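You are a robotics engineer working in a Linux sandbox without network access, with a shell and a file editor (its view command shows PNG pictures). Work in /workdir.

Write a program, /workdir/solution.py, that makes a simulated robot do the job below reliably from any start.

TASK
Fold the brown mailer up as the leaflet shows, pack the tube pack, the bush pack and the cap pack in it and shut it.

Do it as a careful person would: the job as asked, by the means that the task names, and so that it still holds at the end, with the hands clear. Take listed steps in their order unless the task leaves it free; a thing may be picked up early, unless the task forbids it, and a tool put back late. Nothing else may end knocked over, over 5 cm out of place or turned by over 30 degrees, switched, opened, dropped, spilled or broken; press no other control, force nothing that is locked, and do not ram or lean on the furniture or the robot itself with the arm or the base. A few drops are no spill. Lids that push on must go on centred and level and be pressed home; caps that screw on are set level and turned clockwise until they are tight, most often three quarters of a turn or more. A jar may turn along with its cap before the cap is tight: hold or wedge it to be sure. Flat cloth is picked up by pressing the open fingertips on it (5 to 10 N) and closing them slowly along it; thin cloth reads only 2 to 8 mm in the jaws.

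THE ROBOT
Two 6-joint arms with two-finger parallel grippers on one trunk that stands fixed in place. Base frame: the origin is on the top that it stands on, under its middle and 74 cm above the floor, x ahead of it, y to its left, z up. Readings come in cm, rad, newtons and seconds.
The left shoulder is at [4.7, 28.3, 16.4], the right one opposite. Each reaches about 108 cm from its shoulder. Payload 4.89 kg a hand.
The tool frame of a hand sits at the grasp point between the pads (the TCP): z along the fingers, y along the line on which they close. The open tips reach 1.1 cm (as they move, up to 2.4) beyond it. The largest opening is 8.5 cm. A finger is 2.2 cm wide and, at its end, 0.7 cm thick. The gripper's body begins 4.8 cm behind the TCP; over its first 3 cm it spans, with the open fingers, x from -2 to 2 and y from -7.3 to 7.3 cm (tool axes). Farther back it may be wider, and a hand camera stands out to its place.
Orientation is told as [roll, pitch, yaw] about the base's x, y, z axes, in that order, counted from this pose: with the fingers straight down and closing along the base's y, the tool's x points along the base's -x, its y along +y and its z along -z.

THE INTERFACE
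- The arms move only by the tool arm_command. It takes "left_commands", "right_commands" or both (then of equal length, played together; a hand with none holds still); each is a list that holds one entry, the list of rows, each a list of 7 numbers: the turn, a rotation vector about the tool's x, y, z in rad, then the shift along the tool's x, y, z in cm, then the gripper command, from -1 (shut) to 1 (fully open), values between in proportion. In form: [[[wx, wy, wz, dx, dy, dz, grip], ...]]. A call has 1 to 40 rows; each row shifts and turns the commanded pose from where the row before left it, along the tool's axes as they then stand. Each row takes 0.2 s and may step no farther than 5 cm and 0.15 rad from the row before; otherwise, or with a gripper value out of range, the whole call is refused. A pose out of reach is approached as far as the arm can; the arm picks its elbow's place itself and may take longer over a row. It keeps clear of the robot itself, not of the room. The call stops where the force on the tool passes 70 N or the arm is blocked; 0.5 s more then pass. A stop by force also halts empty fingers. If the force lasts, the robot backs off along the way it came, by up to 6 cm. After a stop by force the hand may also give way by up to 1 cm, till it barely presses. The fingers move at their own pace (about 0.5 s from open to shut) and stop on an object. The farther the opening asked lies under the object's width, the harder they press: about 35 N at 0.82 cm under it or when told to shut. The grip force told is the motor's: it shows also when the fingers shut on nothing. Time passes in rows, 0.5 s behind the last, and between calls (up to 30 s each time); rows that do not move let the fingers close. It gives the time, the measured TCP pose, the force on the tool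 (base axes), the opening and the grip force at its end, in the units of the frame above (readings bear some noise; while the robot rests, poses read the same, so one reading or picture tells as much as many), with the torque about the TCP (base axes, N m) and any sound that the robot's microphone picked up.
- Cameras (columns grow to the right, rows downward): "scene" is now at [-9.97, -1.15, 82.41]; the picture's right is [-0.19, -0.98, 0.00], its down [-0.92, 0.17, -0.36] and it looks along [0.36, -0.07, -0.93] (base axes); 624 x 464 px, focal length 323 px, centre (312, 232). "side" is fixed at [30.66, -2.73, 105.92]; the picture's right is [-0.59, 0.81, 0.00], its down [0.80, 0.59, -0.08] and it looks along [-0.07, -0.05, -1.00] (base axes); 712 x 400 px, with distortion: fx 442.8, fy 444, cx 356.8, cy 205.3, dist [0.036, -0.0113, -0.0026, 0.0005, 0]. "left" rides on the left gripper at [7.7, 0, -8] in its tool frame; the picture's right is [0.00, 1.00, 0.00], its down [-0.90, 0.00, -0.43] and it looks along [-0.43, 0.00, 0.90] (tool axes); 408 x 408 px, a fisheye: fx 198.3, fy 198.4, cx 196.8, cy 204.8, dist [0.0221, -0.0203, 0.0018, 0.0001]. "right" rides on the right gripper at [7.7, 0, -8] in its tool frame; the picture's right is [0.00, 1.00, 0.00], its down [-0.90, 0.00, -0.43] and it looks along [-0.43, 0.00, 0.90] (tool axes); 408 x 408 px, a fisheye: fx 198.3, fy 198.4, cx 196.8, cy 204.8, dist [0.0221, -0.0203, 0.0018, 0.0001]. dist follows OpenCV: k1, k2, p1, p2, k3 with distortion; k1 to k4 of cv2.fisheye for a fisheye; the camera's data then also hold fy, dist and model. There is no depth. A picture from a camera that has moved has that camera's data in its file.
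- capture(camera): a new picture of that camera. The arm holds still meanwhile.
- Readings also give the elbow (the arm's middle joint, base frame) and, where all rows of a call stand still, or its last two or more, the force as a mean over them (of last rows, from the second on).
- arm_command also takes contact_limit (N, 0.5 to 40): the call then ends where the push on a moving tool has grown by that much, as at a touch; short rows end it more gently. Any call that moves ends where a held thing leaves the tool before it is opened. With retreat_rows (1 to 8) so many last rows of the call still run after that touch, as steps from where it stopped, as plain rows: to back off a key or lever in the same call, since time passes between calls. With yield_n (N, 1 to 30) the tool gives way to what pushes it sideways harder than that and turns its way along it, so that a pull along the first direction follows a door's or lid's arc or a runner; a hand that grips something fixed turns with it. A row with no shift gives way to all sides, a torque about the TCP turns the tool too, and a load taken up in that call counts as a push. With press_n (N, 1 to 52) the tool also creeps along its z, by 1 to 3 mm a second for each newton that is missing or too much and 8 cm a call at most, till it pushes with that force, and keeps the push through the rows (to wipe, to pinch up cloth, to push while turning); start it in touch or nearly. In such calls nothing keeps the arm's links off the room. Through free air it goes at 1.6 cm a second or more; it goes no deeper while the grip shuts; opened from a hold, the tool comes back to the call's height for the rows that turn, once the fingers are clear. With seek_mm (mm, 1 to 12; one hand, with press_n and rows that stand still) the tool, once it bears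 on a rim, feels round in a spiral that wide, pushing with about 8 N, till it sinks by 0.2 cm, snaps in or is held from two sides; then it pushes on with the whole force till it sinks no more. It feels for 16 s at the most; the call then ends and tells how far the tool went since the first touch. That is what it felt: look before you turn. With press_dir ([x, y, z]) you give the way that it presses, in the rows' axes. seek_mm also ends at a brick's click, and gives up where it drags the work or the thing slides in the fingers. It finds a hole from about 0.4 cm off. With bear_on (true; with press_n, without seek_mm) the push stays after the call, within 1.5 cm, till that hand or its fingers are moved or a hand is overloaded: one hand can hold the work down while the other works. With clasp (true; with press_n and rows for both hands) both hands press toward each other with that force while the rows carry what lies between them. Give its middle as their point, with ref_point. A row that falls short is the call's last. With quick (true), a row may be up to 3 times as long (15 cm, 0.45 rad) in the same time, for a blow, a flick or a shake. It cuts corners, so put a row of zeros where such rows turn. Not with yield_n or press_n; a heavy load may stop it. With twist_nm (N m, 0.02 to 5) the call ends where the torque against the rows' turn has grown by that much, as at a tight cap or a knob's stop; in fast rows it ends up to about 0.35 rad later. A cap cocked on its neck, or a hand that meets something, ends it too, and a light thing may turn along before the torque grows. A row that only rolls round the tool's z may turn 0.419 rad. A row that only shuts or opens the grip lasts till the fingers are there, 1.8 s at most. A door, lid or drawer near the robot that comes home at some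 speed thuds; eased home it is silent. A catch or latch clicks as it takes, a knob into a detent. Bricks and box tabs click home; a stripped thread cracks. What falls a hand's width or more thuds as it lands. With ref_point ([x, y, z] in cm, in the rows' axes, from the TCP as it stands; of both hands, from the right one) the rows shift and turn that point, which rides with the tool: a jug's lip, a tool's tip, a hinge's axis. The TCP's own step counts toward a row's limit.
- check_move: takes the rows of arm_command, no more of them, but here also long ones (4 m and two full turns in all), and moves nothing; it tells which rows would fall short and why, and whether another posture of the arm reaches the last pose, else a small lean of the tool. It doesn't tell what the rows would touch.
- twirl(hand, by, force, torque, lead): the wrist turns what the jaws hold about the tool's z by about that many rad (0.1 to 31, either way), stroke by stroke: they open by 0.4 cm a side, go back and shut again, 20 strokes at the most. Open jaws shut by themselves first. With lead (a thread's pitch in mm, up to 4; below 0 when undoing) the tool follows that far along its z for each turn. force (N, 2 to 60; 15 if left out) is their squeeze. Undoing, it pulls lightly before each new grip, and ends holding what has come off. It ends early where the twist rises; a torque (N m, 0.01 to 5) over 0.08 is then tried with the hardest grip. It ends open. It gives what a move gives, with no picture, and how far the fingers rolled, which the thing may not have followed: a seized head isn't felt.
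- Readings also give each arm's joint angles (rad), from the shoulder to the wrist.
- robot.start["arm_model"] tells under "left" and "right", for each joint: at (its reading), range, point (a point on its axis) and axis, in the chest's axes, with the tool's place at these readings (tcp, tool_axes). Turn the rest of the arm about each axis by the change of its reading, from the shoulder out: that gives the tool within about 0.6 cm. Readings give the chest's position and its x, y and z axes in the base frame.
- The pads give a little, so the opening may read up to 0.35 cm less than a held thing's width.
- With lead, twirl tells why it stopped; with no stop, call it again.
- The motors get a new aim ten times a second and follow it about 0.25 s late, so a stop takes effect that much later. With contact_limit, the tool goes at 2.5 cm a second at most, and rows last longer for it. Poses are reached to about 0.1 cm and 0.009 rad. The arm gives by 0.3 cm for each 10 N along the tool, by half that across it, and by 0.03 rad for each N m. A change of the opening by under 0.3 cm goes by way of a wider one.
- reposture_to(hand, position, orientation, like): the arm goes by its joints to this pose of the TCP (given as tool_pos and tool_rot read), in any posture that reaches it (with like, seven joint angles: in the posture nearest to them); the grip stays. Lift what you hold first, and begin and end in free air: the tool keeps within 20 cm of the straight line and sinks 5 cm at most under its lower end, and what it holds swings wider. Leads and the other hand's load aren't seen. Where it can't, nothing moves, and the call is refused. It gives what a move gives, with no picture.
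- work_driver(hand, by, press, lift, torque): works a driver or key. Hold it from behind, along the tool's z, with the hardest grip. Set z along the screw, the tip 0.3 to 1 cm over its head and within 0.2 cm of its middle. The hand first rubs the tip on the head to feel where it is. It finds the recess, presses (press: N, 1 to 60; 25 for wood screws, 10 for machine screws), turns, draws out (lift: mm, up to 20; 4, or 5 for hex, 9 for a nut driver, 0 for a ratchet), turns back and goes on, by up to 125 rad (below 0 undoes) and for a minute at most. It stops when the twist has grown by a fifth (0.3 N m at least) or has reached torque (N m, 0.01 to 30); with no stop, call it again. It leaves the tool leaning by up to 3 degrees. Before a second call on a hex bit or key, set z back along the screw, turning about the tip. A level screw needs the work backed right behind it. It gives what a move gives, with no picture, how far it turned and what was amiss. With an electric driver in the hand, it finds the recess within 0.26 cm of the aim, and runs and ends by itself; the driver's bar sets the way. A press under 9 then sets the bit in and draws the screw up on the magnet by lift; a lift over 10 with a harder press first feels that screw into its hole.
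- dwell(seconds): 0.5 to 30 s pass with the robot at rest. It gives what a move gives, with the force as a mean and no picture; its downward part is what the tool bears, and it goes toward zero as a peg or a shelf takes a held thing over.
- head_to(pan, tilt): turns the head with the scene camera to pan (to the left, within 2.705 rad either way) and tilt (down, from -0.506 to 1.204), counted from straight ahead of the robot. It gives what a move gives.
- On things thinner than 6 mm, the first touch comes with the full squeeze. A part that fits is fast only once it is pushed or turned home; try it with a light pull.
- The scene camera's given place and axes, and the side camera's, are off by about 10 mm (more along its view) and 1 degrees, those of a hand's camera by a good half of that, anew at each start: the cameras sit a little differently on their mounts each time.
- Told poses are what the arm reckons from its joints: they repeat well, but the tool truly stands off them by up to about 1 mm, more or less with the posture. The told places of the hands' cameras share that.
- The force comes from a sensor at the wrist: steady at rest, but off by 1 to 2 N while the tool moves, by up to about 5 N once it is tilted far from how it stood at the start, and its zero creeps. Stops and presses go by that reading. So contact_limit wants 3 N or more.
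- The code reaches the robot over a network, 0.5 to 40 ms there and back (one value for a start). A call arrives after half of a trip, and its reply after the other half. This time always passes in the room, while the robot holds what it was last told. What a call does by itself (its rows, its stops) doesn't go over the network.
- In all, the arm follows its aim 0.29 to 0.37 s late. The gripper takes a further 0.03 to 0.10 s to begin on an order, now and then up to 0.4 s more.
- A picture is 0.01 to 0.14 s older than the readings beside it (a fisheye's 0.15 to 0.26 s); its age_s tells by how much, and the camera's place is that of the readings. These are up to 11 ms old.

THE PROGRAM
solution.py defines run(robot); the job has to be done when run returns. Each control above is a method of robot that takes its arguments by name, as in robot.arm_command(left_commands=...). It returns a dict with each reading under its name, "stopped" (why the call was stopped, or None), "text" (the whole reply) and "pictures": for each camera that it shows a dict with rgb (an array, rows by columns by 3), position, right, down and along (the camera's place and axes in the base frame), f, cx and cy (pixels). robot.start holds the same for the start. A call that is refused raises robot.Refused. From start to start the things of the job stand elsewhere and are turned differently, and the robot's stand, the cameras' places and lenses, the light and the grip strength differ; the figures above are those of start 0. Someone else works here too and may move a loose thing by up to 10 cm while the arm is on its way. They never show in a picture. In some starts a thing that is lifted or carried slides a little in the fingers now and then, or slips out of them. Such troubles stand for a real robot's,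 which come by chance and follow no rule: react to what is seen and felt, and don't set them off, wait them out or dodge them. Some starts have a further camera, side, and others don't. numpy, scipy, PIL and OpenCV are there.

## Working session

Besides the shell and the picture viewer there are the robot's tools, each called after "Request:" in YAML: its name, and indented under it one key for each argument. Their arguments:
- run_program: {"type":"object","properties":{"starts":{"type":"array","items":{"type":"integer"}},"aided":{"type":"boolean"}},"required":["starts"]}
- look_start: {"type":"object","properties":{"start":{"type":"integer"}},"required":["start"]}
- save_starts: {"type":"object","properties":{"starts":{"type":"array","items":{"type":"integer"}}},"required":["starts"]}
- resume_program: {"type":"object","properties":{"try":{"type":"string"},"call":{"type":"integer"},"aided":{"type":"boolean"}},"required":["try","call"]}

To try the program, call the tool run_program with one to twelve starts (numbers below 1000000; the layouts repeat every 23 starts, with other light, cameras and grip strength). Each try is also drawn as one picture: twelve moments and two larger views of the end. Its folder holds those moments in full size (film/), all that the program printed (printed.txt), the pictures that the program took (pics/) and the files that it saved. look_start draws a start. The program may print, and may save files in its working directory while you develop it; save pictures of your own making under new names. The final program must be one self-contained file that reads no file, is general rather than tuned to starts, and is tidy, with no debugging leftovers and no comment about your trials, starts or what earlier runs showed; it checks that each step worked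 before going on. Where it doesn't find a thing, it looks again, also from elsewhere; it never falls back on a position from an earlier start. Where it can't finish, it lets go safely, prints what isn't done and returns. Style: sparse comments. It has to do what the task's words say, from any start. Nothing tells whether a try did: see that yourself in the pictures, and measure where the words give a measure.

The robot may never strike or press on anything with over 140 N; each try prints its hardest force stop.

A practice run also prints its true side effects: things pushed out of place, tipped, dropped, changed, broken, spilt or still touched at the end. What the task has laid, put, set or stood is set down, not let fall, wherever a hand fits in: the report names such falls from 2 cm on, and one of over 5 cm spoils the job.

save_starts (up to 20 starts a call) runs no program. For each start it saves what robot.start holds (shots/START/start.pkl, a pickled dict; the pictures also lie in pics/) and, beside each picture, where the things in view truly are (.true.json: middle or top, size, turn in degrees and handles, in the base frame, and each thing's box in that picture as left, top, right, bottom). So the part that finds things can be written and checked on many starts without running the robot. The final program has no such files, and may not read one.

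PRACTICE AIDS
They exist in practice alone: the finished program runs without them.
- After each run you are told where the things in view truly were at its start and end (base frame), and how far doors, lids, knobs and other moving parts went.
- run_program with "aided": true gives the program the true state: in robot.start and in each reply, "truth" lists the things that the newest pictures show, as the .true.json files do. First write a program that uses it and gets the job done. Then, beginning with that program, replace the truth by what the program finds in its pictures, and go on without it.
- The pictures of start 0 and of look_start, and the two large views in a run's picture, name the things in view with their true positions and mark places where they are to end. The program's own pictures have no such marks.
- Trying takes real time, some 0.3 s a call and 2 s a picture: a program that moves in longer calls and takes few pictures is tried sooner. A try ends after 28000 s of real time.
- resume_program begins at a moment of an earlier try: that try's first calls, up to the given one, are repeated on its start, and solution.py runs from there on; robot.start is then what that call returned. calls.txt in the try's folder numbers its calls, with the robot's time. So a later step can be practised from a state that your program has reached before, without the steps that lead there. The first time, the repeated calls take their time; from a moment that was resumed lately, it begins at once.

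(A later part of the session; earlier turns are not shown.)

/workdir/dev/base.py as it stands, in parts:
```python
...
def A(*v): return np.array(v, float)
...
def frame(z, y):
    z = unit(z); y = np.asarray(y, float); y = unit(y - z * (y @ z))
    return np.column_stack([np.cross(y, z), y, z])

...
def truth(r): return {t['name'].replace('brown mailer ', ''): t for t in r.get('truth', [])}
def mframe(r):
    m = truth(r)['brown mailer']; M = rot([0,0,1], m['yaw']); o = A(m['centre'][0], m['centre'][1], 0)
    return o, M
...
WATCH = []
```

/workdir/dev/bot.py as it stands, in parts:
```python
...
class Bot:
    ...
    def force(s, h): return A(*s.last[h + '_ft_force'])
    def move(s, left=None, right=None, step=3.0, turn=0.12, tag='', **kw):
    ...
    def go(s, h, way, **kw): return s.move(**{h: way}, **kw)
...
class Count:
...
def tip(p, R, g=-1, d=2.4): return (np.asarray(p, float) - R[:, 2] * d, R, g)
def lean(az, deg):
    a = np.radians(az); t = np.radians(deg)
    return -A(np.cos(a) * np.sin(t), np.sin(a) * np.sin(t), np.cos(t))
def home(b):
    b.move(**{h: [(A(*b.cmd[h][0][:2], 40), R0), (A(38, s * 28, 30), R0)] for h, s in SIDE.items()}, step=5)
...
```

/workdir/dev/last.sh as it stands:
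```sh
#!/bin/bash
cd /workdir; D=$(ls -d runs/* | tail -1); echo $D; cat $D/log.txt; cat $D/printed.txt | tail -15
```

```bash
/workdir/dev/last.sh | cut -c1-150
```

```text
runs/018_start22
#1  l e[-0.03 -0.07  0.02] z30.02 op8.51 r e[-0.05 -0.04 -0.08] z29.92 op8.51 FL -0.1 0.1 0.0 FR -0.1 1.1 0.3  [24.3, 2.3, 0.2] y98.0 t0  ?
#2  l e[ 0.01 -0.05  0.01] z3.06 op6.43 r e[-0.02  0.02 -0.11] z2.89 op0.00 FL 0.5 -0.1 0.6 FR -0.2 0.0 -0.1  [24.3, 2.3, 0.2] y98.0 t0  ?
#3  l e[ 0.06 -0.04  0.94] z2.19 op6.72 SHORT r0 FL -0.7 3.7 28.7 FR 0.5 0.8 0.0  [24.3, 2.3, 0.2] y98.0 t0  ?
#4  r e[ 0.3  -0.02  0.03] z2.43 op0.00 FL -1.7 3.2 28.7 FR 10.8 0.3 0.1  [24.2, 2.3, 0.2] y98.0 t0  ?
#5  r e[-0.02  0.01  0.  ] z2.40 op0.00 FL -1.7 3.2 28.7 FR -1.7 0.6 2.5  [24.2, 2.2, 0.2] y98.0 t0 FW=1 ?
#6  r e[0.37 0.02 0.34] z7.41 op0.00 FL -1.9 2.4 28.2 FR 11.4 -1.1 6.3  [24.1, 2.2, 0.2] y97.0 t0 FW=52 ?
#7 rel r e[-0.04  0.02 -0.05] z2.65 op0.00 FL -1.9 2.3 28.0 FR 0.6 0.4 0.1  [24.1, 2.2, 0.2] y97.0 t0 FW=22 ?
#8 to 90 r e[ 0.01  0.03 -0.09] z7.46 op0.00 FL -1.9 2.7 28.2 FR 3.7 0.8 -1.9  [24.1, 2.2, 0.2] y97.0 t0 FW=93 ?
#9 rel r e[-0.07  0.05 -0.08] z3.57 op0.00 FL -2.1 2.7 28.0 FR -0.3 -0.2 -0.1  [24.1, 2.2, 0.2] y97.0 t0 FW=46 ?
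#10 to 90 r e[ 0.01  0.01 -0.13] z7.42 op0.00 FL -2.1 2.9 27.9 FR 3.5 0.9 -2.1  [24.1, 2.2, 0.2] y97.0 t0 FW=93 ?
#11 rel r e[-0.05  0.06 -0.09] z3.56 op0.00 FL -2.1 2.8 27.9 FR 0.0 0.4 0.2  [24.1, 2.2, 0.2] y97.0 t0 FW=49 ?
#12 to 90 r e[ 0.04 -0.   -0.1 ] z7.45 op0.00 FL -1.9 2.4 28.1 FR 3.0 1.0 -1.8  [24.1, 2.2, 0.2] y97.0 t0 FW=93 ?
#14 held r e[ 0.04 -0.01 -0.09] z7.46 op0.00 FL -2.0 2.3 27.8 FR 2.4 0.8 -1.0  [24.1, 2.2, 0.2] y97.0 t0 FW=93 ?
#15 rel r e[-0.04  0.02 -0.03] z3.62 op0.00 FL -2.3 2.5 27.6 FR 0.0 0.4 0.2  [24.1, 2.2, 0.2] y97.0 t0 FW=54 ?
#16 to 110 r e[0.46 0.01 0.11] z7.41 op0.00 FL -12.4 -2.2 30.7 FR 16.5 -0.5 -0.5  [24.0, 2.1, 0.2] y96.0 t0 FW=103 ?
#17 rel r e[-0.03  0.03 -0.07] z4.51 op0.00 FL -4.7 0.1 28.5 FR 0.2 0.2 -0.3  [24.0, 2.1, 0.2] y96.0 t0 FW=57 ?
#18 to 130 r e[1.17 0.07 0.91] z7.39 op0.00 SHORT r2 FL -25.3 -1.9 32.2 FR 35.5 -2.7 17.6  [23.6, 2.1, 0.2] y94.0 t0 FW=105 ?
#19 rel r e[-0.08  0.04 -0.09] z5.94 op0.00 FL -7.8 1.5 28.7 FR 0.2 0.3 0.0  [23.6, 2.1, 0.2] y94.0 t0 FW=59 ?
#20 to 150 r e[1.76 0.21 2.  ] z7.18 op0.00 SHORT r3 FL -35.9 -1.0 32.9 FR 48.6 -3.2 41.2  [23.4, 2.0, 0.2] y93.0 t0 FW=107 ?
Traceback (most recent call last):
  File "solution.py", line 189, in run
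    b.go('right', [Q(x) for x in np.arange(cur,a+1,10)]+[Q(a)]*2, tag='to %d'%a)
    ~~~~^^^^^^^^^^^^^^^^^^^^^^^^^^^^^^^^^^^^^^^^^^^^^^^^^^^^^^^^^^^^^^^^^^^^^^^^
  File "solution.py", line 146, in go
    def go(s, h, way, **kw): return s.move(**{h: way}, **kw)
                                    ~~~~~~^^^^^^^^^^^^^^^^^^
  File "solution.py", line 143, in move
    if any(np.linalg.norm(s.pose(h)[0] - s.cmd[h][0]) > 1.5 for h in ways) and not kw.get('press_n'): raise RuntimeError('short')
                                                                                                      ^^^^^^^^^^^^^^^^^^^^^^^^^^^
RuntimeError: short
```

```bash
cd /workdir; ls; ls dev runs; cat dev/mk.sh dev/last.sh dev/off.py; cat dev/base.py dev/kin.py dev/bot.py
```

```text
dev
pics
runs
shots
solution.py
start0
dev:
base.py
bot.py
e1.py
kin.py
last.sh
mk.sh
off.py
vis.py

runs:
003_start20
004_start20
005_start20
006_start20
007_start22
008_start22
009_start22
010_start22
011_start22
012_start22
013_start22
014_start22
015_start22
016_start22
017_start22
018_start22
#!/bin/bash
cd /workdir/dev; cat "$@" > ../solution.py
#!/bin/bash
cd /workdir; D=$(ls -d runs/* | tail -1); echo $D; cat $D/log.txt; cat $D/printed.txt | tail -15
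for f in ('base.py','kin.py','bot.py'): exec(open('/workdir/dev/'+f).read().replace("open('log.txt', 'w')","None"))
np.set_printoptions(precision=2,suppress=True,linewidth=200)
def lean(az,deg):
    "fingers point down; the wrist lies toward azimuth az"
    a=np.radians(az); t=np.radians(deg)
    return -A(np.cos(a)*np.sin(t),np.sin(a)*np.sin(t),np.cos(t))
import numpy as np, cv2, pickle, time, re
from scipy.spatial.transform import Rotation as Rot, Slerp

R0 = np.diag([-1.0, 1.0, -1.0])
def A(*v): return np.array(v, float)
def unit(v):
    v = np.asarray(v, float); return v / np.linalg.norm(v)
def rot(axis, deg): return Rot.from_rotvec(unit(axis) * np.radians(deg)).as_matrix()
def from_rpy(r): return Rot.from_euler('xyz', r).as_matrix() @ R0
def to_rpy(R): return Rot.from_matrix(R @ R0).as_euler('xyz')
def frame(z, y):
    z = unit(z); y = np.asarray(y, float); y = unit(y - z * (y @ z))
    return np.column_stack([np.cross(y, z), y, z])

CAM_P = A(7.7, 0, -8); CAM_A = unit([-0.43, 0, 0.903])
def cam_pose(pos, along, right):
    C = frame(along, right)
    T = frame(CAM_A, [0, 1, 0])
    R = C @ T.T
    return np.asarray(pos, float) - R @ CAM_P, R
_LOG = open('log.txt', 'w')
def log(*a):
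    print(*a, file=_LOG, flush=True)
def truth(r): return {t['name'].replace('brown mailer ', ''): t for t in r.get('truth', [])}
def mframe(r):
    m = truth(r)['brown mailer']; M = rot([0,0,1], m['yaw']); o = A(m['centre'][0], m['centre'][1], 0)
    return o, M
SH = {'front wall':'FW','back wall':'BW','lid':'LID','tuck flap':'TK','left front ear':'lFE','right front ear':'rFE','left back ear':'lBE','right back ear':'rBE','left outer wall':'lO','left wall top':'lT','left inner wall':'lI','right outer wall':'rO','right wall top':'rT','right inner wall':'rI','left lid wing':'lW','right lid wing':'rW'}
def state(r):
    t = truth(r); m = t.get('brown mailer', {})
    return '%s y%s t%s ' % (m.get('centre'), m.get('yaw'), m.get('tilt')) + ' '.join('%s=%.0f' % (SH[k], t[k]['now']) for k in SH if k in t and abs(t[k]['now']) > 0.6) + ' ?' + ','.join(SH[k] for k in SH if k not in t and SH[k] in WATCH)
WATCH = []

# ---------------------------------------------------------------- arm model
SIDE = {'left': 1.0, 'right': -1.0}
LIMITS = np.array([[-2.967, 2.967], [-1.658, 1.955], [0.035, 2.862], [-1.152, 4.765], [-2.967, 2.967], [-3.054, 3.054]])

def posture(h, p, R):
    """Joint angles (elbow up) and link points for a tool pose, or None."""
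    s = SIDE[h]; m = A(1, -s, 1)
    z, x = R[:, 2] * m, R[:, 0] * m
    w = p * m - 24.22 * z
    base = A(6, -42, 16.4); d = w - base
    r2 = d[0] ** 2 + d[1] ** 2 - 13.4 ** 2
    if r2 < 1: return None
    q1 = np.arctan2(d[1], d[0]) - np.arctan2(13.4, np.sqrt(r2))
    f, n, up = A(np.cos(q1), np.sin(q1), 0), A(-np.sin(q1), np.cos(q1), 0), A(0, 0, 1)
    q5 = np.arccos(np.clip(z @ n, -1, 1))
    k = np.cross(z, n) / max(np.sin(q5), 1e-6)
    c = w - 10 * k
    a, b = (c - base) @ f, c[2] - 16.4
    cq = (a * a + b * b - 42.5 ** 2 - 39.2 ** 2) / (2 * 42.5 * 39.2)
    if abs(cq) > 1: return None
    q3 = np.arccos(cq)
    q2 = np.arctan2(a, b) - np.arctan2(39.2 * np.sin(q3), 42.5 + 39.2 * cq)
    q4 = (q2 + q3 + np.arctan2(k[2], k @ f) - 1.8 + np.pi) % (2 * np.pi) + 1.8 - np.pi
    q6 = np.arctan2(np.cross(-k, x) @ z, -k @ x)
    e = base + 42.5 * (np.sin(q2) * f + np.cos(q2) * up)
    caps = [(base - 10 * up, base + 2 * up, 6), (base + 3.8 * n, base + 15.8 * n, 6), (base + 13.8 * n, e + 13.8 * n, 5),
            (e + 2.7 * n, e + 14.7 * n, 5.5), (e + 0.7 * n, c - 12.7 * n, 3.8), (c - 14.7 * n, c - 0.7 * n, 4),
            (c - k, c + 11 * k, 4), (w - 2 * z, w + 12 * z, 4)]
    return A(q1, q2, q3, q4, q5, q6), [(u * m, v * m, r) for u, v, r in caps]

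def seg_dist(a, b, c, d):
    """Distances between segments a-b and c-d (arrays that broadcast)."""
    u, v, w = b - a, d - c, a - c
    uu, vv, uv = (u * u).sum(-1) + 1e-9, (v * v).sum(-1) + 1e-9, (u * v).sum(-1)
    uw, vw = (u * w).sum(-1), (v * w).sum(-1)
    s = np.clip((uv * vw - vv * uw) / (uu * vv - uv * uv + 1e-9), 0, 1)
    t = np.clip((uv * s + vw) / vv, 0, 1)
    s = np.clip((uv * t - uw) / uu, 0, 1)
    return np.linalg.norm(w + s[..., None] * u - t[..., None] * v, axis=-1)

def hand_caps(p, R, grip):
    g = (grip + 1) * 2.125
    L = [((0, -1.5, -12), (0, -1.5, -8), 3), ((0, 1.5, -12), (0, 1.5, -8), 3), ((7.7, 0, -10), (4, 0, -13), 2.2)]
    for s in (-1, 1):
        L += [((0, s * 4.3, -8), (0, s * (g + 1.8), -3), 1.8), ((0, s * (g + 0.3), -2), (0, s * (g + 0.3), 1.2 - 0.3 * g), 1.1)]
    return [(p + R @ A(*a), p + R @ A(*b), r) for a, b, r in L]

def gaps(U, V):
    a, b, r = (np.array(x) for x in zip(*U)); c, d, q = (np.array(x) for x in zip(*V))
    return seg_dist(a[:, None], b[:, None], c[None], d[None]) - r[:, None] - q[None]
POST = [(A(0, 0, 0), A(0, 0, 5), 4.5), (A(-7, 0, 10), A(5, 0, 10), 3), (A(-1, 0, 10), A(-14, 0, 75), 2.5)]

def margin(h, p, R, grip=-1, other=None, detail=False):
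    P = posture(h, p, R)
    if P is None: return -50.0
    q, c = P; c = c + hand_caps(p, R, grip)
    m = dict(lim=20 * np.minimum(q - LIMITS[:, 0], LIMITS[:, 1] - q).min() - 0.6, sing=20 * (min(q[4], np.pi - q[4]) - 0.3),
             wrist=gaps(c[5:8], c[:3]).min() - 4.3, hand=gaps(c[8:], c[:3]).min() - 3.7, fore=gaps(c[8:], c[4:5]).min() - 3,
             post=gaps(c, POST).min() - 1, table=min(min(a[2], b[2]) - r for a, b, r in c[4:11]) - 0.5)
    if other is not None:
        o = posture('left' if h == 'right' else 'right', *other[:2])
        m['other'] = gaps(c, o[1] + hand_caps(*other)).min() if o else -50
    return {k: round(float(v), 1) for k, v in m.items()} if detail else min(m.values())

class Bot:
    def __init__(s, robot):
        s.r = robot; s.last = robot.start
        s.cmd = {h: (*s.pose(h), float(np.clip(robot.start[h + '_opening'] / 4.25 - 1, -1, 1))) for h in SIDE}
    def pose(s, h):
        return A(*s.last[h + '_tool_pos']), from_rpy(s.last[h + '_tool_rot'])
    def force(s, h): return A(*s.last[h + '_ft_force'])
    def move(s, left=None, right=None, step=3.0, turn=0.12, tag='', **kw):
        ways = {h: w for h, w in (('left', left), ('right', right)) if w}
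        n = max(map(len, ways.values()))
        path = {h: [s.cmd[h]] for h in ways}
        for i in range(n):
            seg = {}
            for h, w in ways.items():
                p, R, g = path[h][-1]; t = w[min(i, len(w) - 1)]
                seg[h] = p, R, np.asarray(t[0], float) - p, Rot.from_matrix(R.T @ t[1]).as_rotvec(), float(t[2]) if len(t) > 2 else g
            k = max(1, *(int(np.ceil(max(np.linalg.norm(d) / step, np.linalg.norm(w) / turn) - 1e-6)) for _, _, d, w, _ in seg.values()))
            for h, (p, R, d, w, g) in seg.items():
                path[h] += [(p + d * j / k, R @ Rot.from_rotvec(w * j / k).as_matrix(), g) for j in range(1, k + 1)]
        for h, P in path.items():
            o = 'left' if h == 'right' else 'right'
            ms = [margin(h, *x, other=path[o][i] if o in path else s.cmd[o]) for i, x in enumerate(P)]
            i = int(np.argmin(ms))
            if ms[i] < -1: log('   margin', h, i, len(P), margin(h, *P[i], other=path[o][i] if o in path else s.cmd[o], detail=True))
        total = len(next(iter(path.values()))) - 1
        for i in range(0, total, 40):
            part = {h: P[i:i + 41] for h, P in path.items()}
            rows = {h + '_commands': [[[*map(float, Rot.from_matrix(a[1].T @ b[1]).as_rotvec()), *map(float, a[1].T @ (b[0] - a[0])), b[2]] for a, b in zip(P, P[1:])]] for h, P in part.items()}
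            s.last = s.r.arm_command(**rows, **kw)
            for h, P in part.items():
                s.cmd[h] = P[-1]
                if s.last['stopped']:
                    k = re.search(r'row (\d+)', s.last['stopped']); k = int(k[1]) if k else len(P) - 1
                    a, b = P[k - 1], P[k]; d = b[0] - a[0]
                    f = (s.pose(h)[0] - a[0]) @ d / (d @ d + 1e-9)
                    s.cmd[h] = (a[0] + f * d, b[1], b[2])
            if s.last['stopped']: break
        msg = tag
        for h in ways:
            p, R = s.pose(h); e = p - s.cmd[h][0]
            msg += ' %s e%s z%.2f op%.2f' % (h[0], np.round(e, 2), p[2], s.last[h + '_opening'])
            er = np.degrees(Rot.from_matrix(R.T @ s.cmd[h][1]).magnitude())
            if er > 1.5 or np.linalg.norm(e) > 0.7: msg += ' SHORT r%.0f' % er
        snd = [l for l in s.last['text'].split('\n') if not l.startswith(('left', 'right', 'chest', 'head', 'clock', 'stopped'))]
        log('#%d' % s.calls(), msg, 'FL', *s.last['left_ft_force'], 'FR', *s.last['right_ft_force'], (s.last['stopped'] or '')[:50], state(s.last), *snd)
        if any(np.linalg.norm(s.pose(h)[0] - s.cmd[h][0]) > 1.5 for h in ways) and not kw.get('press_n'): raise RuntimeError('short')
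        return s.last
    def calls(s): return getattr(s.r, 'n', 0)
    def go(s, h, way, **kw): return s.move(**{h: way}, **kw)
    def cap(s, c): return s.r.capture(camera=c)['pictures'][c]
class Count:
    def __init__(s, r): s._r = r; s.n = 0; s.start = r.start; s.Refused = r.Refused
    def __getattr__(s, k):
        def f(**kw):
            s.n += 1; return getattr(s._r, k)(**kw)
        return f
def tip(p, R, g=-1, d=2.4): return (np.asarray(p, float) - R[:, 2] * d, R, g)
def lean(az, deg):
    a = np.radians(az); t = np.radians(deg)
    return -A(np.cos(a) * np.sin(t), np.sin(a) * np.sin(t), np.cos(t))
def home(b):
    b.move(**{h: [(A(*b.cmd[h][0][:2], 40), R0), (A(38, s * 28, 30), R0)] for h, s in SIDE.items()}, step=5)
QUIET = [False]
_log = log
def log(*a):
    if not QUIET[0]: _log(*a)
```

```bash
cd /workdir; cat dev/e1.py; cat dev/vis.py; ls start0/pics; ls shots/22/pics; cat shots/22/pics/000_scene.true.json | head -c 5000
```

```text
def run(robot):
    b = Bot(Count(robot)); WATCH[:] = ['FW']
    o, M = mframe(robot.start)
    W = lambda *p: o + M @ A(*p)
    home(b)
    RL = frame(M @ lean(0,15),-M[:,1])
    RR = frame([0,0,-1],-M[:,1])
    H = lambda z: tip(W(2,2.2,z),RL,0.5,1.6)
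    b.move([H(10),H(1.5)],[tip(W(-6,-13.6,8),RR),tip(W(-6,-13.6,0.6),RR)])
    b.go('left', [H(-0.3)]*2)
    b.go('right', [tip(W(-6,-13.6,0),RR),tip(W(-6,-12.5,0),RR)], step=0.3)
    def P(a):
        t=np.radians(a); L=6.5-0.55-0.006*a
        return tip(W(-6,-5.9-0.65-L*np.cos(t)-0.1*np.sin(t),0.15+L*np.sin(t)-0.15*np.cos(t)), RR)
    b.go('right', [P(a) for a in np.arange(2.5,16,2.5)]+[P(a) for a in np.arange(12.5,3,-2.5)]+[tip(W(-6,-13.5,0.5), RR),tip(W(-6,-13.5,0), RR)])
    b.go('right', [P(a) for a in np.arange(0,56,2.5)])
    assert truth(b.last)['front wall']['now']>15
    b.go('right', [tip(W(-6,-14,5), RR),tip(W(-6,-14,0.3), RR)], step=1.5, tag='rel')
    def Q(a, L=5.0):
        t=np.radians(a); d=A(0,-np.cos(t),np.sin(t)); n=A(0,-np.sin(t),-np.cos(t))
        c=A(-6,-5.9,0.15)+d*L+n*0.15
        if a<90: return tip(W(-6,-5.9-0.65-6.3*np.cos(t)-0.15*np.sin(t),max(0.3,6.5*np.sin(t)-2)), RR)
        return tip(W(*(c+A(0,-0.65,0))), RR)
    cur=20
    for a,hold in ((90,0),(90,0),(90,8),(110,0),(130,0),(150,0),(170,0)):
        b.go('right', [Q(x) for x in np.arange(cur,a+1,10)]+[Q(a)]*2, tag='to %d'%a)
        assert truth(b.last)['front wall']['now']>45
        if hold: b.r.dwell(seconds=hold); b.go('right',[Q(a)]*3, tag='held')
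        cur=max(30,a-70)
        b.go('right', [Q(x) for x in np.arange(a,cur-1,-10)]+[Q(cur)]*2, tag='rel')
    b.r.dwell(seconds=10); b.go('right',[Q(cur)]*3, tag='later')
import numpy as np, cv2, json, glob
def load(path):
    d = json.load(open(path[:-4] + '.json')); d['rgb'] = cv2.imread(path)[:, :, ::-1].copy(); return d
def project(c, P):
    P = np.asarray(P, float) - np.asarray(c['position'])
    x, y, z = P @ np.asarray(c['right']), P @ np.asarray(c['down']), P @ np.asarray(c['along'])
    k = c.get('dist'); m = c.get('model')
    if m == 'fisheye':
        r = np.hypot(x, y) + 1e-9; t = np.arctan2(r, z); t2 = t * t
        s = t * (1 + t2 * (k[0] + t2 * (k[1] + t2 * (k[2] + t2 * k[3])))) / r
        a, b = x * s, y * s
    else:
        z = np.maximum(z, 1e-3); a, b = x / z, y / z
        if k is not None:
            r2 = a * a + b * b; s = 1 + r2 * (k[0] + r2 * (k[1] + r2 * k[4]))
            a, b = a * s + 2 * k[2] * a * b + k[3] * (r2 + 2 * a * a), b * s + k[2] * (r2 + 2 * b * b) + 2 * k[3] * a * b
    return np.stack([c['f'] * a + c['cx'], c.get('fy', c['f']) * b + c['cy']], -1)
def ortho(c, o, ex, ey, xr, yr, res):
    u, v = np.meshgrid(np.arange(xr[0], xr[1], 1 / res), np.arange(yr[0], yr[1], 1 / res))
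    P = np.asarray(o) + u[..., None] * np.asarray(ex) + v[..., None] * np.asarray(ey)
    q = project(c, P).astype(np.float32)
    return cv2.remap(c['rgb'], q[..., 0], q[..., 1], cv2.INTER_CUBIC)
def sheet(ims, n, out='/workdir/pics/m.png'):
    h = max(i.shape[0] for i in ims); w = max(i.shape[1] for i in ims)
    ims = [cv2.copyMakeBorder(i, 0, h - i.shape[0], 0, w - i.shape[1], 0) for i in ims]
    while len(ims) % n: ims.append(ims[0] * 0)
    cv2.imwrite(out, np.vstack([np.hstack(ims[i:i + n]) for i in range(0, len(ims), n)])[:, :, ::-1])
000_left.json
000_left.png
000_right.json
000_right.png
000_scene.json
000_scene.png
000_side.json
000_side.png
000_left.json
000_left.png
000_left.true.json
000_right.json
000_right.png
000_right.true.json
000_scene.json
000_scene.png
000_scene.true.json
000_side.json
000_side.png
000_side.true.json
{"time_s": 0.0, "things": [{"name": "brown mailer", "centre": [24.3, 2.3, 0.2], "size": [20.6, 11.8, 0.3], "yaw": 98.0, "tilt": 0, "foot_top_z": [0.0, 0.3], "box": [273, 223, 340, 265]}, {"name": "tube pack", "centre": [22.5, -30.3, 0.9], "size": [13.5, 3.4, 1.7], "yaw": 122.0, "tilt": 0, "foot_top_z": [0.0, 1.7], "box": [386, 233, 426, 263]}, {"name": "brown mailer inside", "top": [23.9, 2.2, 0.3], "size": [16.2, 9.1], "yaw": 98.0}, {"name": "bush pack", "centre": [19.7, 36.3, 0.9], "size": [7.0, 4.2, 1.7], "yaw": 66.0, "tilt": 0, "foot_top_z": [0.0, 1.7]}, {"name": "cap pack", "centre": [32.7, 33.8, 0.9], "size": [6.6, 4.2, 1.7], "yaw": -84.0, "tilt": 0, "foot_top_z": [0.0, 1.7], "box": [202, 213, 224, 227]}, {"name": "brown mailer left front ear", "centre": [35.0, -8.9, 0.2], "handles": [[34.9, -11.0, 0.2]], "moves": "turns", "axis": [-0.99, -0.14, 0.0], "pivot": [34.8, -6.3, 0.2], "now": -0.0, "shut_open": [90.0, 0.0], "box": [329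, 207, 348, 223]}, {"name": "brown mailer front wall", "centre": [33.3, 3.6, 0.2], "moves": "turns", "axis": [0.14, -0.99, 0.0], "pivot": [30.1, 3.1, 0.2], "now": 0.0, "shut_open": [90.0, 0.0], "box": [272, 207, 332, 231]}, {"name": "brown mailer left outer wall", "centre": [26.2, -11.2, 0.2], "moves": "turns", "axis": [-0.99, -0.14, 0.0], "pivot": [25.7, -7.9, 0.2], "now": -0.0, "shut_open": [90.0, 0.0], "box": [334, 221, 360, 256]}]}
```

View /workdir/start0/pics/000_side.png

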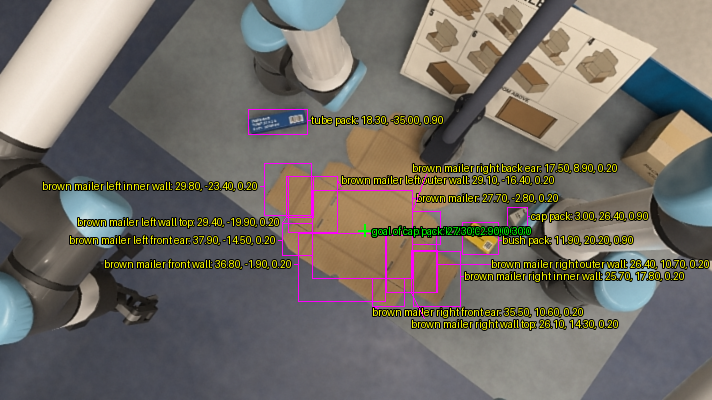

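```bash
cd /workdir; ls pics | head -50; ls runs/018_start22 runs/018_start22/film; cat runs/018_start22/log.txt | cut -c1-250; cat runs/018_start22/printed.txt
```

```text
m.png
runs/018_start22:
calls.txt
film
film.png
log.txt
pics
printed.txt
solution.py

runs/018_start22/film:
00_0s.png
01_7s.png
02_13s.png
03_19s.png
04_26s.png
05_33s.png
06_33s.png
07_41s.png
08_48s.png
09_54s.png
10_59s.png
11_59s.png
#1  l e[-0.03 -0.07  0.02] z30.02 op8.51 r e[-0.05 -0.04 -0.08] z29.92 op8.51 FL -0.1 0.1 0.0 FR -0.1 1.1 0.3  [24.3, 2.3, 0.2] y98.0 t0  ?
#2  l e[ 0.01 -0.05  0.01] z3.06 op6.43 r e[-0.02  0.02 -0.11] z2.89 op0.00 FL 0.5 -0.1 0.6 FR -0.2 0.0 -0.1  [24.3, 2.3, 0.2] y98.0 t0  ?
#3  l e[ 0.06 -0.04  0.94] z2.19 op6.72 SHORT r0 FL -0.7 3.7 28.7 FR 0.5 0.8 0.0  [24.3, 2.3, 0.2] y98.0 t0  ?
#4  r e[ 0.3  -0.02  0.03] z2.43 op0.00 FL -1.7 3.2 28.7 FR 10.8 0.3 0.1  [24.2, 2.3, 0.2] y98.0 t0  ?
#5  r e[-0.02  0.01  0.  ] z2.40 op0.00 FL -1.7 3.2 28.7 FR -1.7 0.6 2.5  [24.2, 2.2, 0.2] y98.0 t0 FW=1 ?
#6  r e[0.37 0.02 0.34] z7.41 op0.00 FL -1.9 2.4 28.2 FR 11.4 -1.1 6.3  [24.1, 2.2, 0.2] y97.0 t0 FW=52 ?
#7 rel r e[-0.04  0.02 -0.05] z2.65 op0.00 FL -1.9 2.3 28.0 FR 0.6 0.4 0.1  [24.1, 2.2, 0.2] y97.0 t0 FW=22 ?
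#8 to 90 r e[ 0.01  0.03 -0.09] z7.46 op0.00 FL -1.9 2.7 28.2 FR 3.7 0.8 -1.9  [24.1, 2.2, 0.2] y97.0 t0 FW=93 ?
#9 rel r e[-0.07  0.05 -0.08] z3.57 op0.00 FL -2.1 2.7 28.0 FR -0.3 -0.2 -0.1  [24.1, 2.2, 0.2] y97.0 t0 FW=46 ?
#10 to 90 r e[ 0.01  0.01 -0.13] z7.42 op0.00 FL -2.1 2.9 27.9 FR 3.5 0.9 -2.1  [24.1, 2.2, 0.2] y97.0 t0 FW=93 ?
#11 rel r e[-0.05  0.06 -0.09] z3.56 op0.00 FL -2.1 2.8 27.9 FR 0.0 0.4 0.2  [24.1, 2.2, 0.2] y97.0 t0 FW=49 ?
#12 to 90 r e[ 0.04 -0.   -0.1 ] z7.45 op0.00 FL -1.9 2.4 28.1 FR 3.0 1.0 -1.8  [24.1, 2.2, 0.2] y97.0 t0 FW=93 ?
#14 held r e[ 0.04 -0.01 -0.09] z7.46 op0.00 FL -2.0 2.3 27.8 FR 2.4 0.8 -1.0  [24.1, 2.2, 0.2] y97.0 t0 FW=93 ?
#15 rel r e[-0.04  0.02 -0.03] z3.62 op0.00 FL -2.3 2.5 27.6 FR 0.0 0.4 0.2  [24.1, 2.2, 0.2] y97.0 t0 FW=54 ?
#16 to 110 r e[0.46 0.01 0.11] z7.41 op0.00 FL -12.4 -2.2 30.7 FR 16.5 -0.5 -0.5  [24.0, 2.1, 0.2] y96.0 t0 FW=103 ?
#17 rel r e[-0.03  0.03 -0.07] z4.51 op0.00 FL -4.7 0.1 28.5 FR 0.2 0.2 -0.3  [24.0, 2.1, 0.2] y96.0 t0 FW=57 ?
#18 to 130 r e[1.17 0.07 0.91] z7.39 op0.00 SHORT r2 FL -25.3 -1.9 32.2 FR 35.5 -2.7 17.6  [23.6, 2.1, 0.2] y94.0 t0 FW=105 ?
#19 rel r e[-0.08  0.04 -0.09] z5.94 op0.00 FL -7.8 1.5 28.7 FR 0.2 0.3 0.0  [23.6, 2.1, 0.2] y94.0 t0 FW=59 ?
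#20 to 150 r e[1.76 0.21 2.  ] z7.18 op0.00 SHORT r3 FL -35.9 -1.0 32.9 FR 48.6 -3.2 41.2  [23.4, 2.0, 0.2] y93.0 t0 FW=107 ?
Traceback (most recent call last):
  File "solution.py", line 189, in run
    b.go('right', [Q(x) for x in np.arange(cur,a+1,10)]+[Q(a)]*2, tag='to %d'%a)
    ~~~~^^^^^^^^^^^^^^^^^^^^^^^^^^^^^^^^^^^^^^^^^^^^^^^^^^^^^^^^^^^^^^^^^^^^^^^^
  File "solution.py", line 146, in go
    def go(s, h, way, **kw): return s.move(**{h: way}, **kw)
                                    ~~~~~~^^^^^^^^^^^^^^^^^^
  File "solution.py", line 143, in move
    if any(np.linalg.norm(s.pose(h)[0] - s.cmd[h][0]) > 1.5 for h in ways) and not kw.get('press_n'): raise RuntimeError('short')
                                                                                                      ^^^^^^^^^^^^^^^^^^^^^^^^^^^
RuntimeError: short
```

```bash
cd /workdir; for d in runs/003* runs/004* runs/005* runs/006*; do echo $d; ls $d/pics | grep png | tr '\n' ' '; echo; done; cat runs/003*/printed.txt | head -30
```

```text
runs/003_start20
000_left.png 000_right.png 000_scene.png 000_side.png 004_left.png 
runs/004_start20
000_left.png 000_right.png 000_scene.png 000_side.png 004_left.png 006_left.png 008_left.png 011_left.png 013_left.png 015_left.png 018_left.png 020_left.png 022_left.png 025_left.png 027_left.png 029_left.png 031_left.png 
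runs/005_start20
000_left.png 000_right.png 000_scene.png 000_side.png 004_right.png 006_right.png 008_right.png 011_right.png 013_right.png 015_right.png 018_right.png 020_right.png 022_right.png 025_right.png 027_right.png 029_right.png 
runs/006_start20
000_left.png 000_right.png 000_scene.png 000_side.png 007_right.png 009_right.png 011_right.png 013_right.png 016_right.png 018_right.png 020_right.png 022_right.png 026_right.png 
[{'name': 'brown mailer', 'centre': [14.5, 8.3, 0.2], 'size': [20.6, 11.8, 0.3], 'yaw': -81.0, 'tilt': 0, 'foot_top_z': [0.0, 0.3]}, {'name': 'tube pack', 'centre': [27.1, 36.3, 0.9], 'size': [13.5, 3.4, 1.7], 'yaw': 84.0, 'tilt': 0, 'foot_top_z': [0.0, 1.7]}, {'name': 'brown mailer inside', 'top': [14.9, 8.4, 0.3], 'size': [16.2, 9.1], 'yaw': -81.0}, {'name': 'bush pack', 'centre': [29.8, -13.9, 0.9], 'size': [7.0, 4.2, 1.7], 'yaw': 74.0, 'tilt': 0, 'foot_top_z': [0.0, 1.7]}, {'name': 'cap pack', 'centre': [14.6, -28.3, 0.9], 'size': [6.6, 4.2, 1.7], 'yaw': 18.0, 'tilt': 0, 'foot_top_z': [0.0, 1.7]}, {'name': 'leaflet', 'centre': [57.0, 14.0, 13.3], 'size': [42.0, 19.3, 26.5], 'yaw': -94.0, 'tilt': 0, 'foot_top_z': [0.0, 26.5]}, {'name': 'brown mailer tuck flap', 'centre': [41.0, 12.7, 0.2], 'handles': [[43.0, 13.1, 0.2]], 'moves': 'turns', 'axis': [0.16, -0.99, 0.0], 'pivot': [38.1, 12.2, 0.2], 'now': -0.0, 'shut_open': [90.0, 0.0]}, {'name': 'brown mailer left lid wing', 'centre': [30.6, 22.8, 0.2], 'handles': [[31.4, 25.3, 0.2]], 'moves': 'turns', 'axis': [0.99, 0.16, 0.0], 'pivot': [30.8, 20.4, 0.2], 'now': 0.0, 'shut_open': [90.0, 0.0]}, {'name': 'brown mailer lid', 'centre': [32.4, 11.3, 0.2], 'moves': 'turns', 'axis': [0.16, -0.99, 0.0], 'pivot': [26.8, 10.4, 0.2], 'now': -0.0, 'shut_open': [90.0, 0.0]}, {'name': 'supply carton', 'centre':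 [63.5, -41.0, 5.0], 'size': [19.0, 12.0, 10.0], 'yaw': -94.0, 'tilt': 0, 'foot_top_z': [0.0, 10.0]}, {'name': 'brown mailer left back ear', 'centre': [21.4, 22.3, 0.2], 'handles': [[20.6, 24.2, 0.2]], 'moves': 'turns', 'axis': [0.99, 0.16, 0.0], 'pivot': [22.0, 19.7, 0.2], 'now': 0.0, 'shut_open': [90.0, 0.0]}, {'name': 'brown mailer right lid wing', 'centre': [34.4, -0.1, 0.2], 'handles': [[36.0, -2.3, 0.2]], 'moves': 'turns', 'axis': [-0.99, -0.16, 0.0], 'pivot': [33.8, 2.2, 0.2], 'now': 0.0, 'shut_open': [90.0, 0.0]}, {'name': 'brown mailer back wall', 'centre': [23.6, 9.8, 0.2], 'moves': 'turns', 'axis': [0.16, -0.99, 0.0], 'pivot': [20.4, 9.3, 0.2], 'now': -0.0, 'shut_open': [90.0, 0.0]}, {'name': 'bench bin', 'centre': [63.5, 61.0, 3.0], 'size': [19.0, 12.0, 6.0], 'yaw': -87.0, 'tilt': 0, 'foot_top_z': [0.0, 6.0]}, {'name': 'brown mailer left outer wall', 'centre': [12.3, 21.7, 0.2], 'moves': 'turns', 'axis': [0.99, 0.16, 0.0], 'pivot': [12.8, 18.5, 0.2], 'now': -0.0, 'shut_open': [90.0, 0.0]}, {'name': 'brown mailer left wall top', 'centre': [11.7, 25.3, 0.2], 'moves': 'turns', 'axis': [0.99, 0.16, 0.0], 'pivot': [11.8, 24.9, 0.2], 'now': 0.0, 'shut_open': [90.0, 0.0]}]
right to [ 45. -40.  35.] at [ 44.91 -39.96  34.98] rot err 0.2 F [0.2, 0.0, 0.3] open 8.53 stop None q [-0.3, -0.3, 0.0, 1.815, 1.517, 1.567, -0.3]
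left to [49.36 14.53 25.68] at [49.41 14.52 25.7 ] rot err 0.3 F [2.0, -0.1, 0.1] open 8.53 stop None q [0.37, -0.12, 0.0, 2.115, 2.47, 1.716, 0.267]
taken
Traceback (most recent call last):
  File "solution.py", line 64, in run
    b.go('left', [(p, R)])
    ~~~~^^^^^^^^^^^^^^^^^^
  File "solution.py", line 35, in go
    rows, g = s.rows(h, way, step, turn)
              ~~~~~~^^^^^^^^^^^^^^^^^^^^
  File "solution.py", line 22, in rows
    p, R = s.pose(h); g = s.grip[h]; out = []
           ~~~~~~^^^
  File "solution.py", line 20, in pose
    return A(*s.last[h + '_tool_pos']), from_rpy(s.last[h + '_tool_rot'])
              ~~~~~~^^^^^^^^^^^^^^^^^
KeyError: 'left_tool_pos'
```

```bash
cd /workdir; python3 -c "
import cv2
a=cv2.imread('runs/003_start20/pics/004_left.png'); print(a.shape)
cv2.imwrite('pics/m.png',cv2.resize(a,None,fx=2.6,fy=2.6,interpolation=cv2.INTER_CUBIC))"
```

```text
(408, 408, 3)
```

View /workdir/pics/m.png

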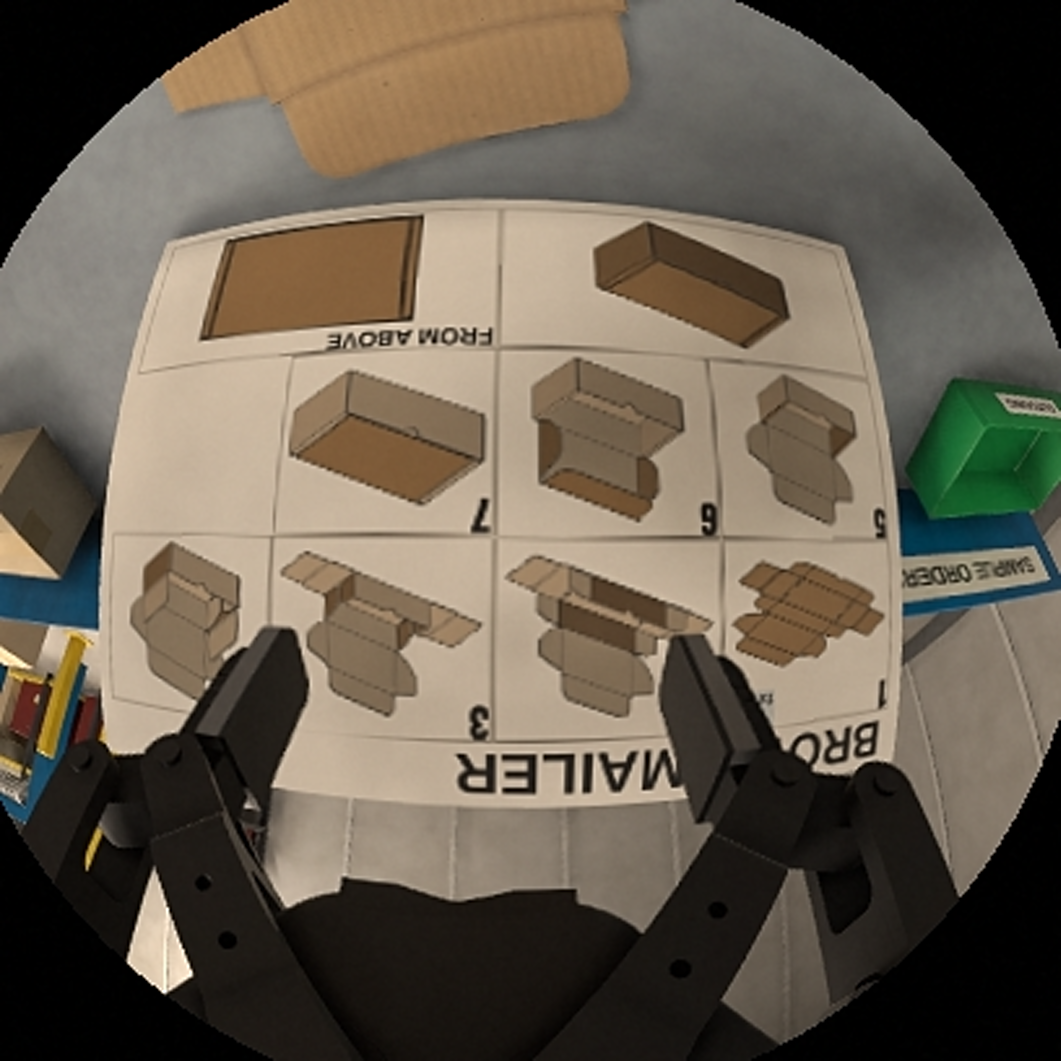

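```bash
cd /workdir/dev; cat > e1.py <<'EOF'
def run(robot):
    b = Bot(Count(robot)); WATCH[:] = ['FW']
    o, M = mframe(robot.start)
    W = lambda *p: o + M @ A(*p)
    home(b)
    RL = frame(M @ lean(0,15),-M[:,1])
    RR = frame([0,0,-1],-M[:,1])
    H = lambda z: tip(W(2,2.2,z),RL,0.5,1.6)
    b.move([H(10),H(1.5)],[tip(W(-6,-13.6,8),RR),tip(W(-6,-13.6,0.6),RR)])
    b.go('left', [H(-0.1)]*2)
    b.go('right', [tip(W(-6,-13.6,0),RR),tip(W(-6,-12.5,0),RR)], step=0.3)
    def P(a):
        t=np.radians(a); L=6.5-0.55-0.006*a
        return tip(W(-6,-5.9-0.65-L*np.cos(t)-0.1*np.sin(t),0.15+L*np.sin(t)-0.15*np.cos(t)), RR)
    b.go('right', [P(a) for a in np.arange(2.5,16,2.5)]+[P(a) for a in np.arange(12.5,3,-2.5)]+[tip(W(-6,-13.5,0.5), RR),tip(W(-6,-13.5,0), RR)])
    b.go('right', [P(a) for a in np.arange(0,56,2.5)])
    assert truth(b.last)['front wall']['now']>15
    b.go('right', [tip(W(-6,-14,5), RR),tip(W(-6,-14,0.3), RR)], step=1.5, tag='rel')
    RL2 = frame(M @ lean(0,20),-M[:,1])
    H2 = lambda z: tip(W(8,5,z),RL2,-1)
    b.go('left', [H(4), H2(4), H2(-0.3), H2(-0.3)])
    def Q(a, L=5.0, u=-3):
        t=np.radians(a); d=A(0,-np.cos(t),np.sin(t)); n=A(0,-np.sin(t),-np.cos(t))
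        c=A(u,-5.9,0.15)+d*L+n*0.15
        if a<90: return tip(W(u,-5.9-0.65-6.3*np.cos(t)-0.15*np.sin(t),max(0.3,6.5*np.sin(t)-2)), RR)
        return tip(W(*(c+A(0,-0.65,0))), RR)
    cur=20
    for a in (105,120,140,160,175):
        b.go('right', [Q(x) for x in np.arange(cur,a+1,10)]+[Q(a)]*2, tag='to %d'%a)
        if np.linalg.norm(b.force('right'))>25: break
        cur=max(30,a*0.5-10)
        b.go('right', [Q(x) for x in np.arange(a,cur-1,-10)]+[Q(cur)]*2, tag='rel')
    b.go('right', [Q(x) for x in np.arange(a,59,-10)]+[tip(W(-3,-11,9),RR),tip(W(-3,-2,9),RR),tip(W(-3,-2,5),RR)], tag='inside')
    def S(a, L=5.0, u=-3):
        t=np.radians(a); d=A(0,-np.cos(t),np.sin(t)); n=A(0,np.sin(t),np.cos(t))
        return tip(W(*(A(u,-5.9,0.15)+d*L+n*0.15+A(0,0.65,0))), RR)
    for a in (70,45,20,2):
        b.go('right', [S(x) for x in np.arange(100,a,-10)]+[S(a)]*2, tag='open %d'%a)
        b.go('right', [S(x) for x in np.arange(a,100,10)]+[S(105)]*2, tag='rel')
EOF
./mk.sh base.py kin.py bot.py e1.py
```

```text
(no output)
```

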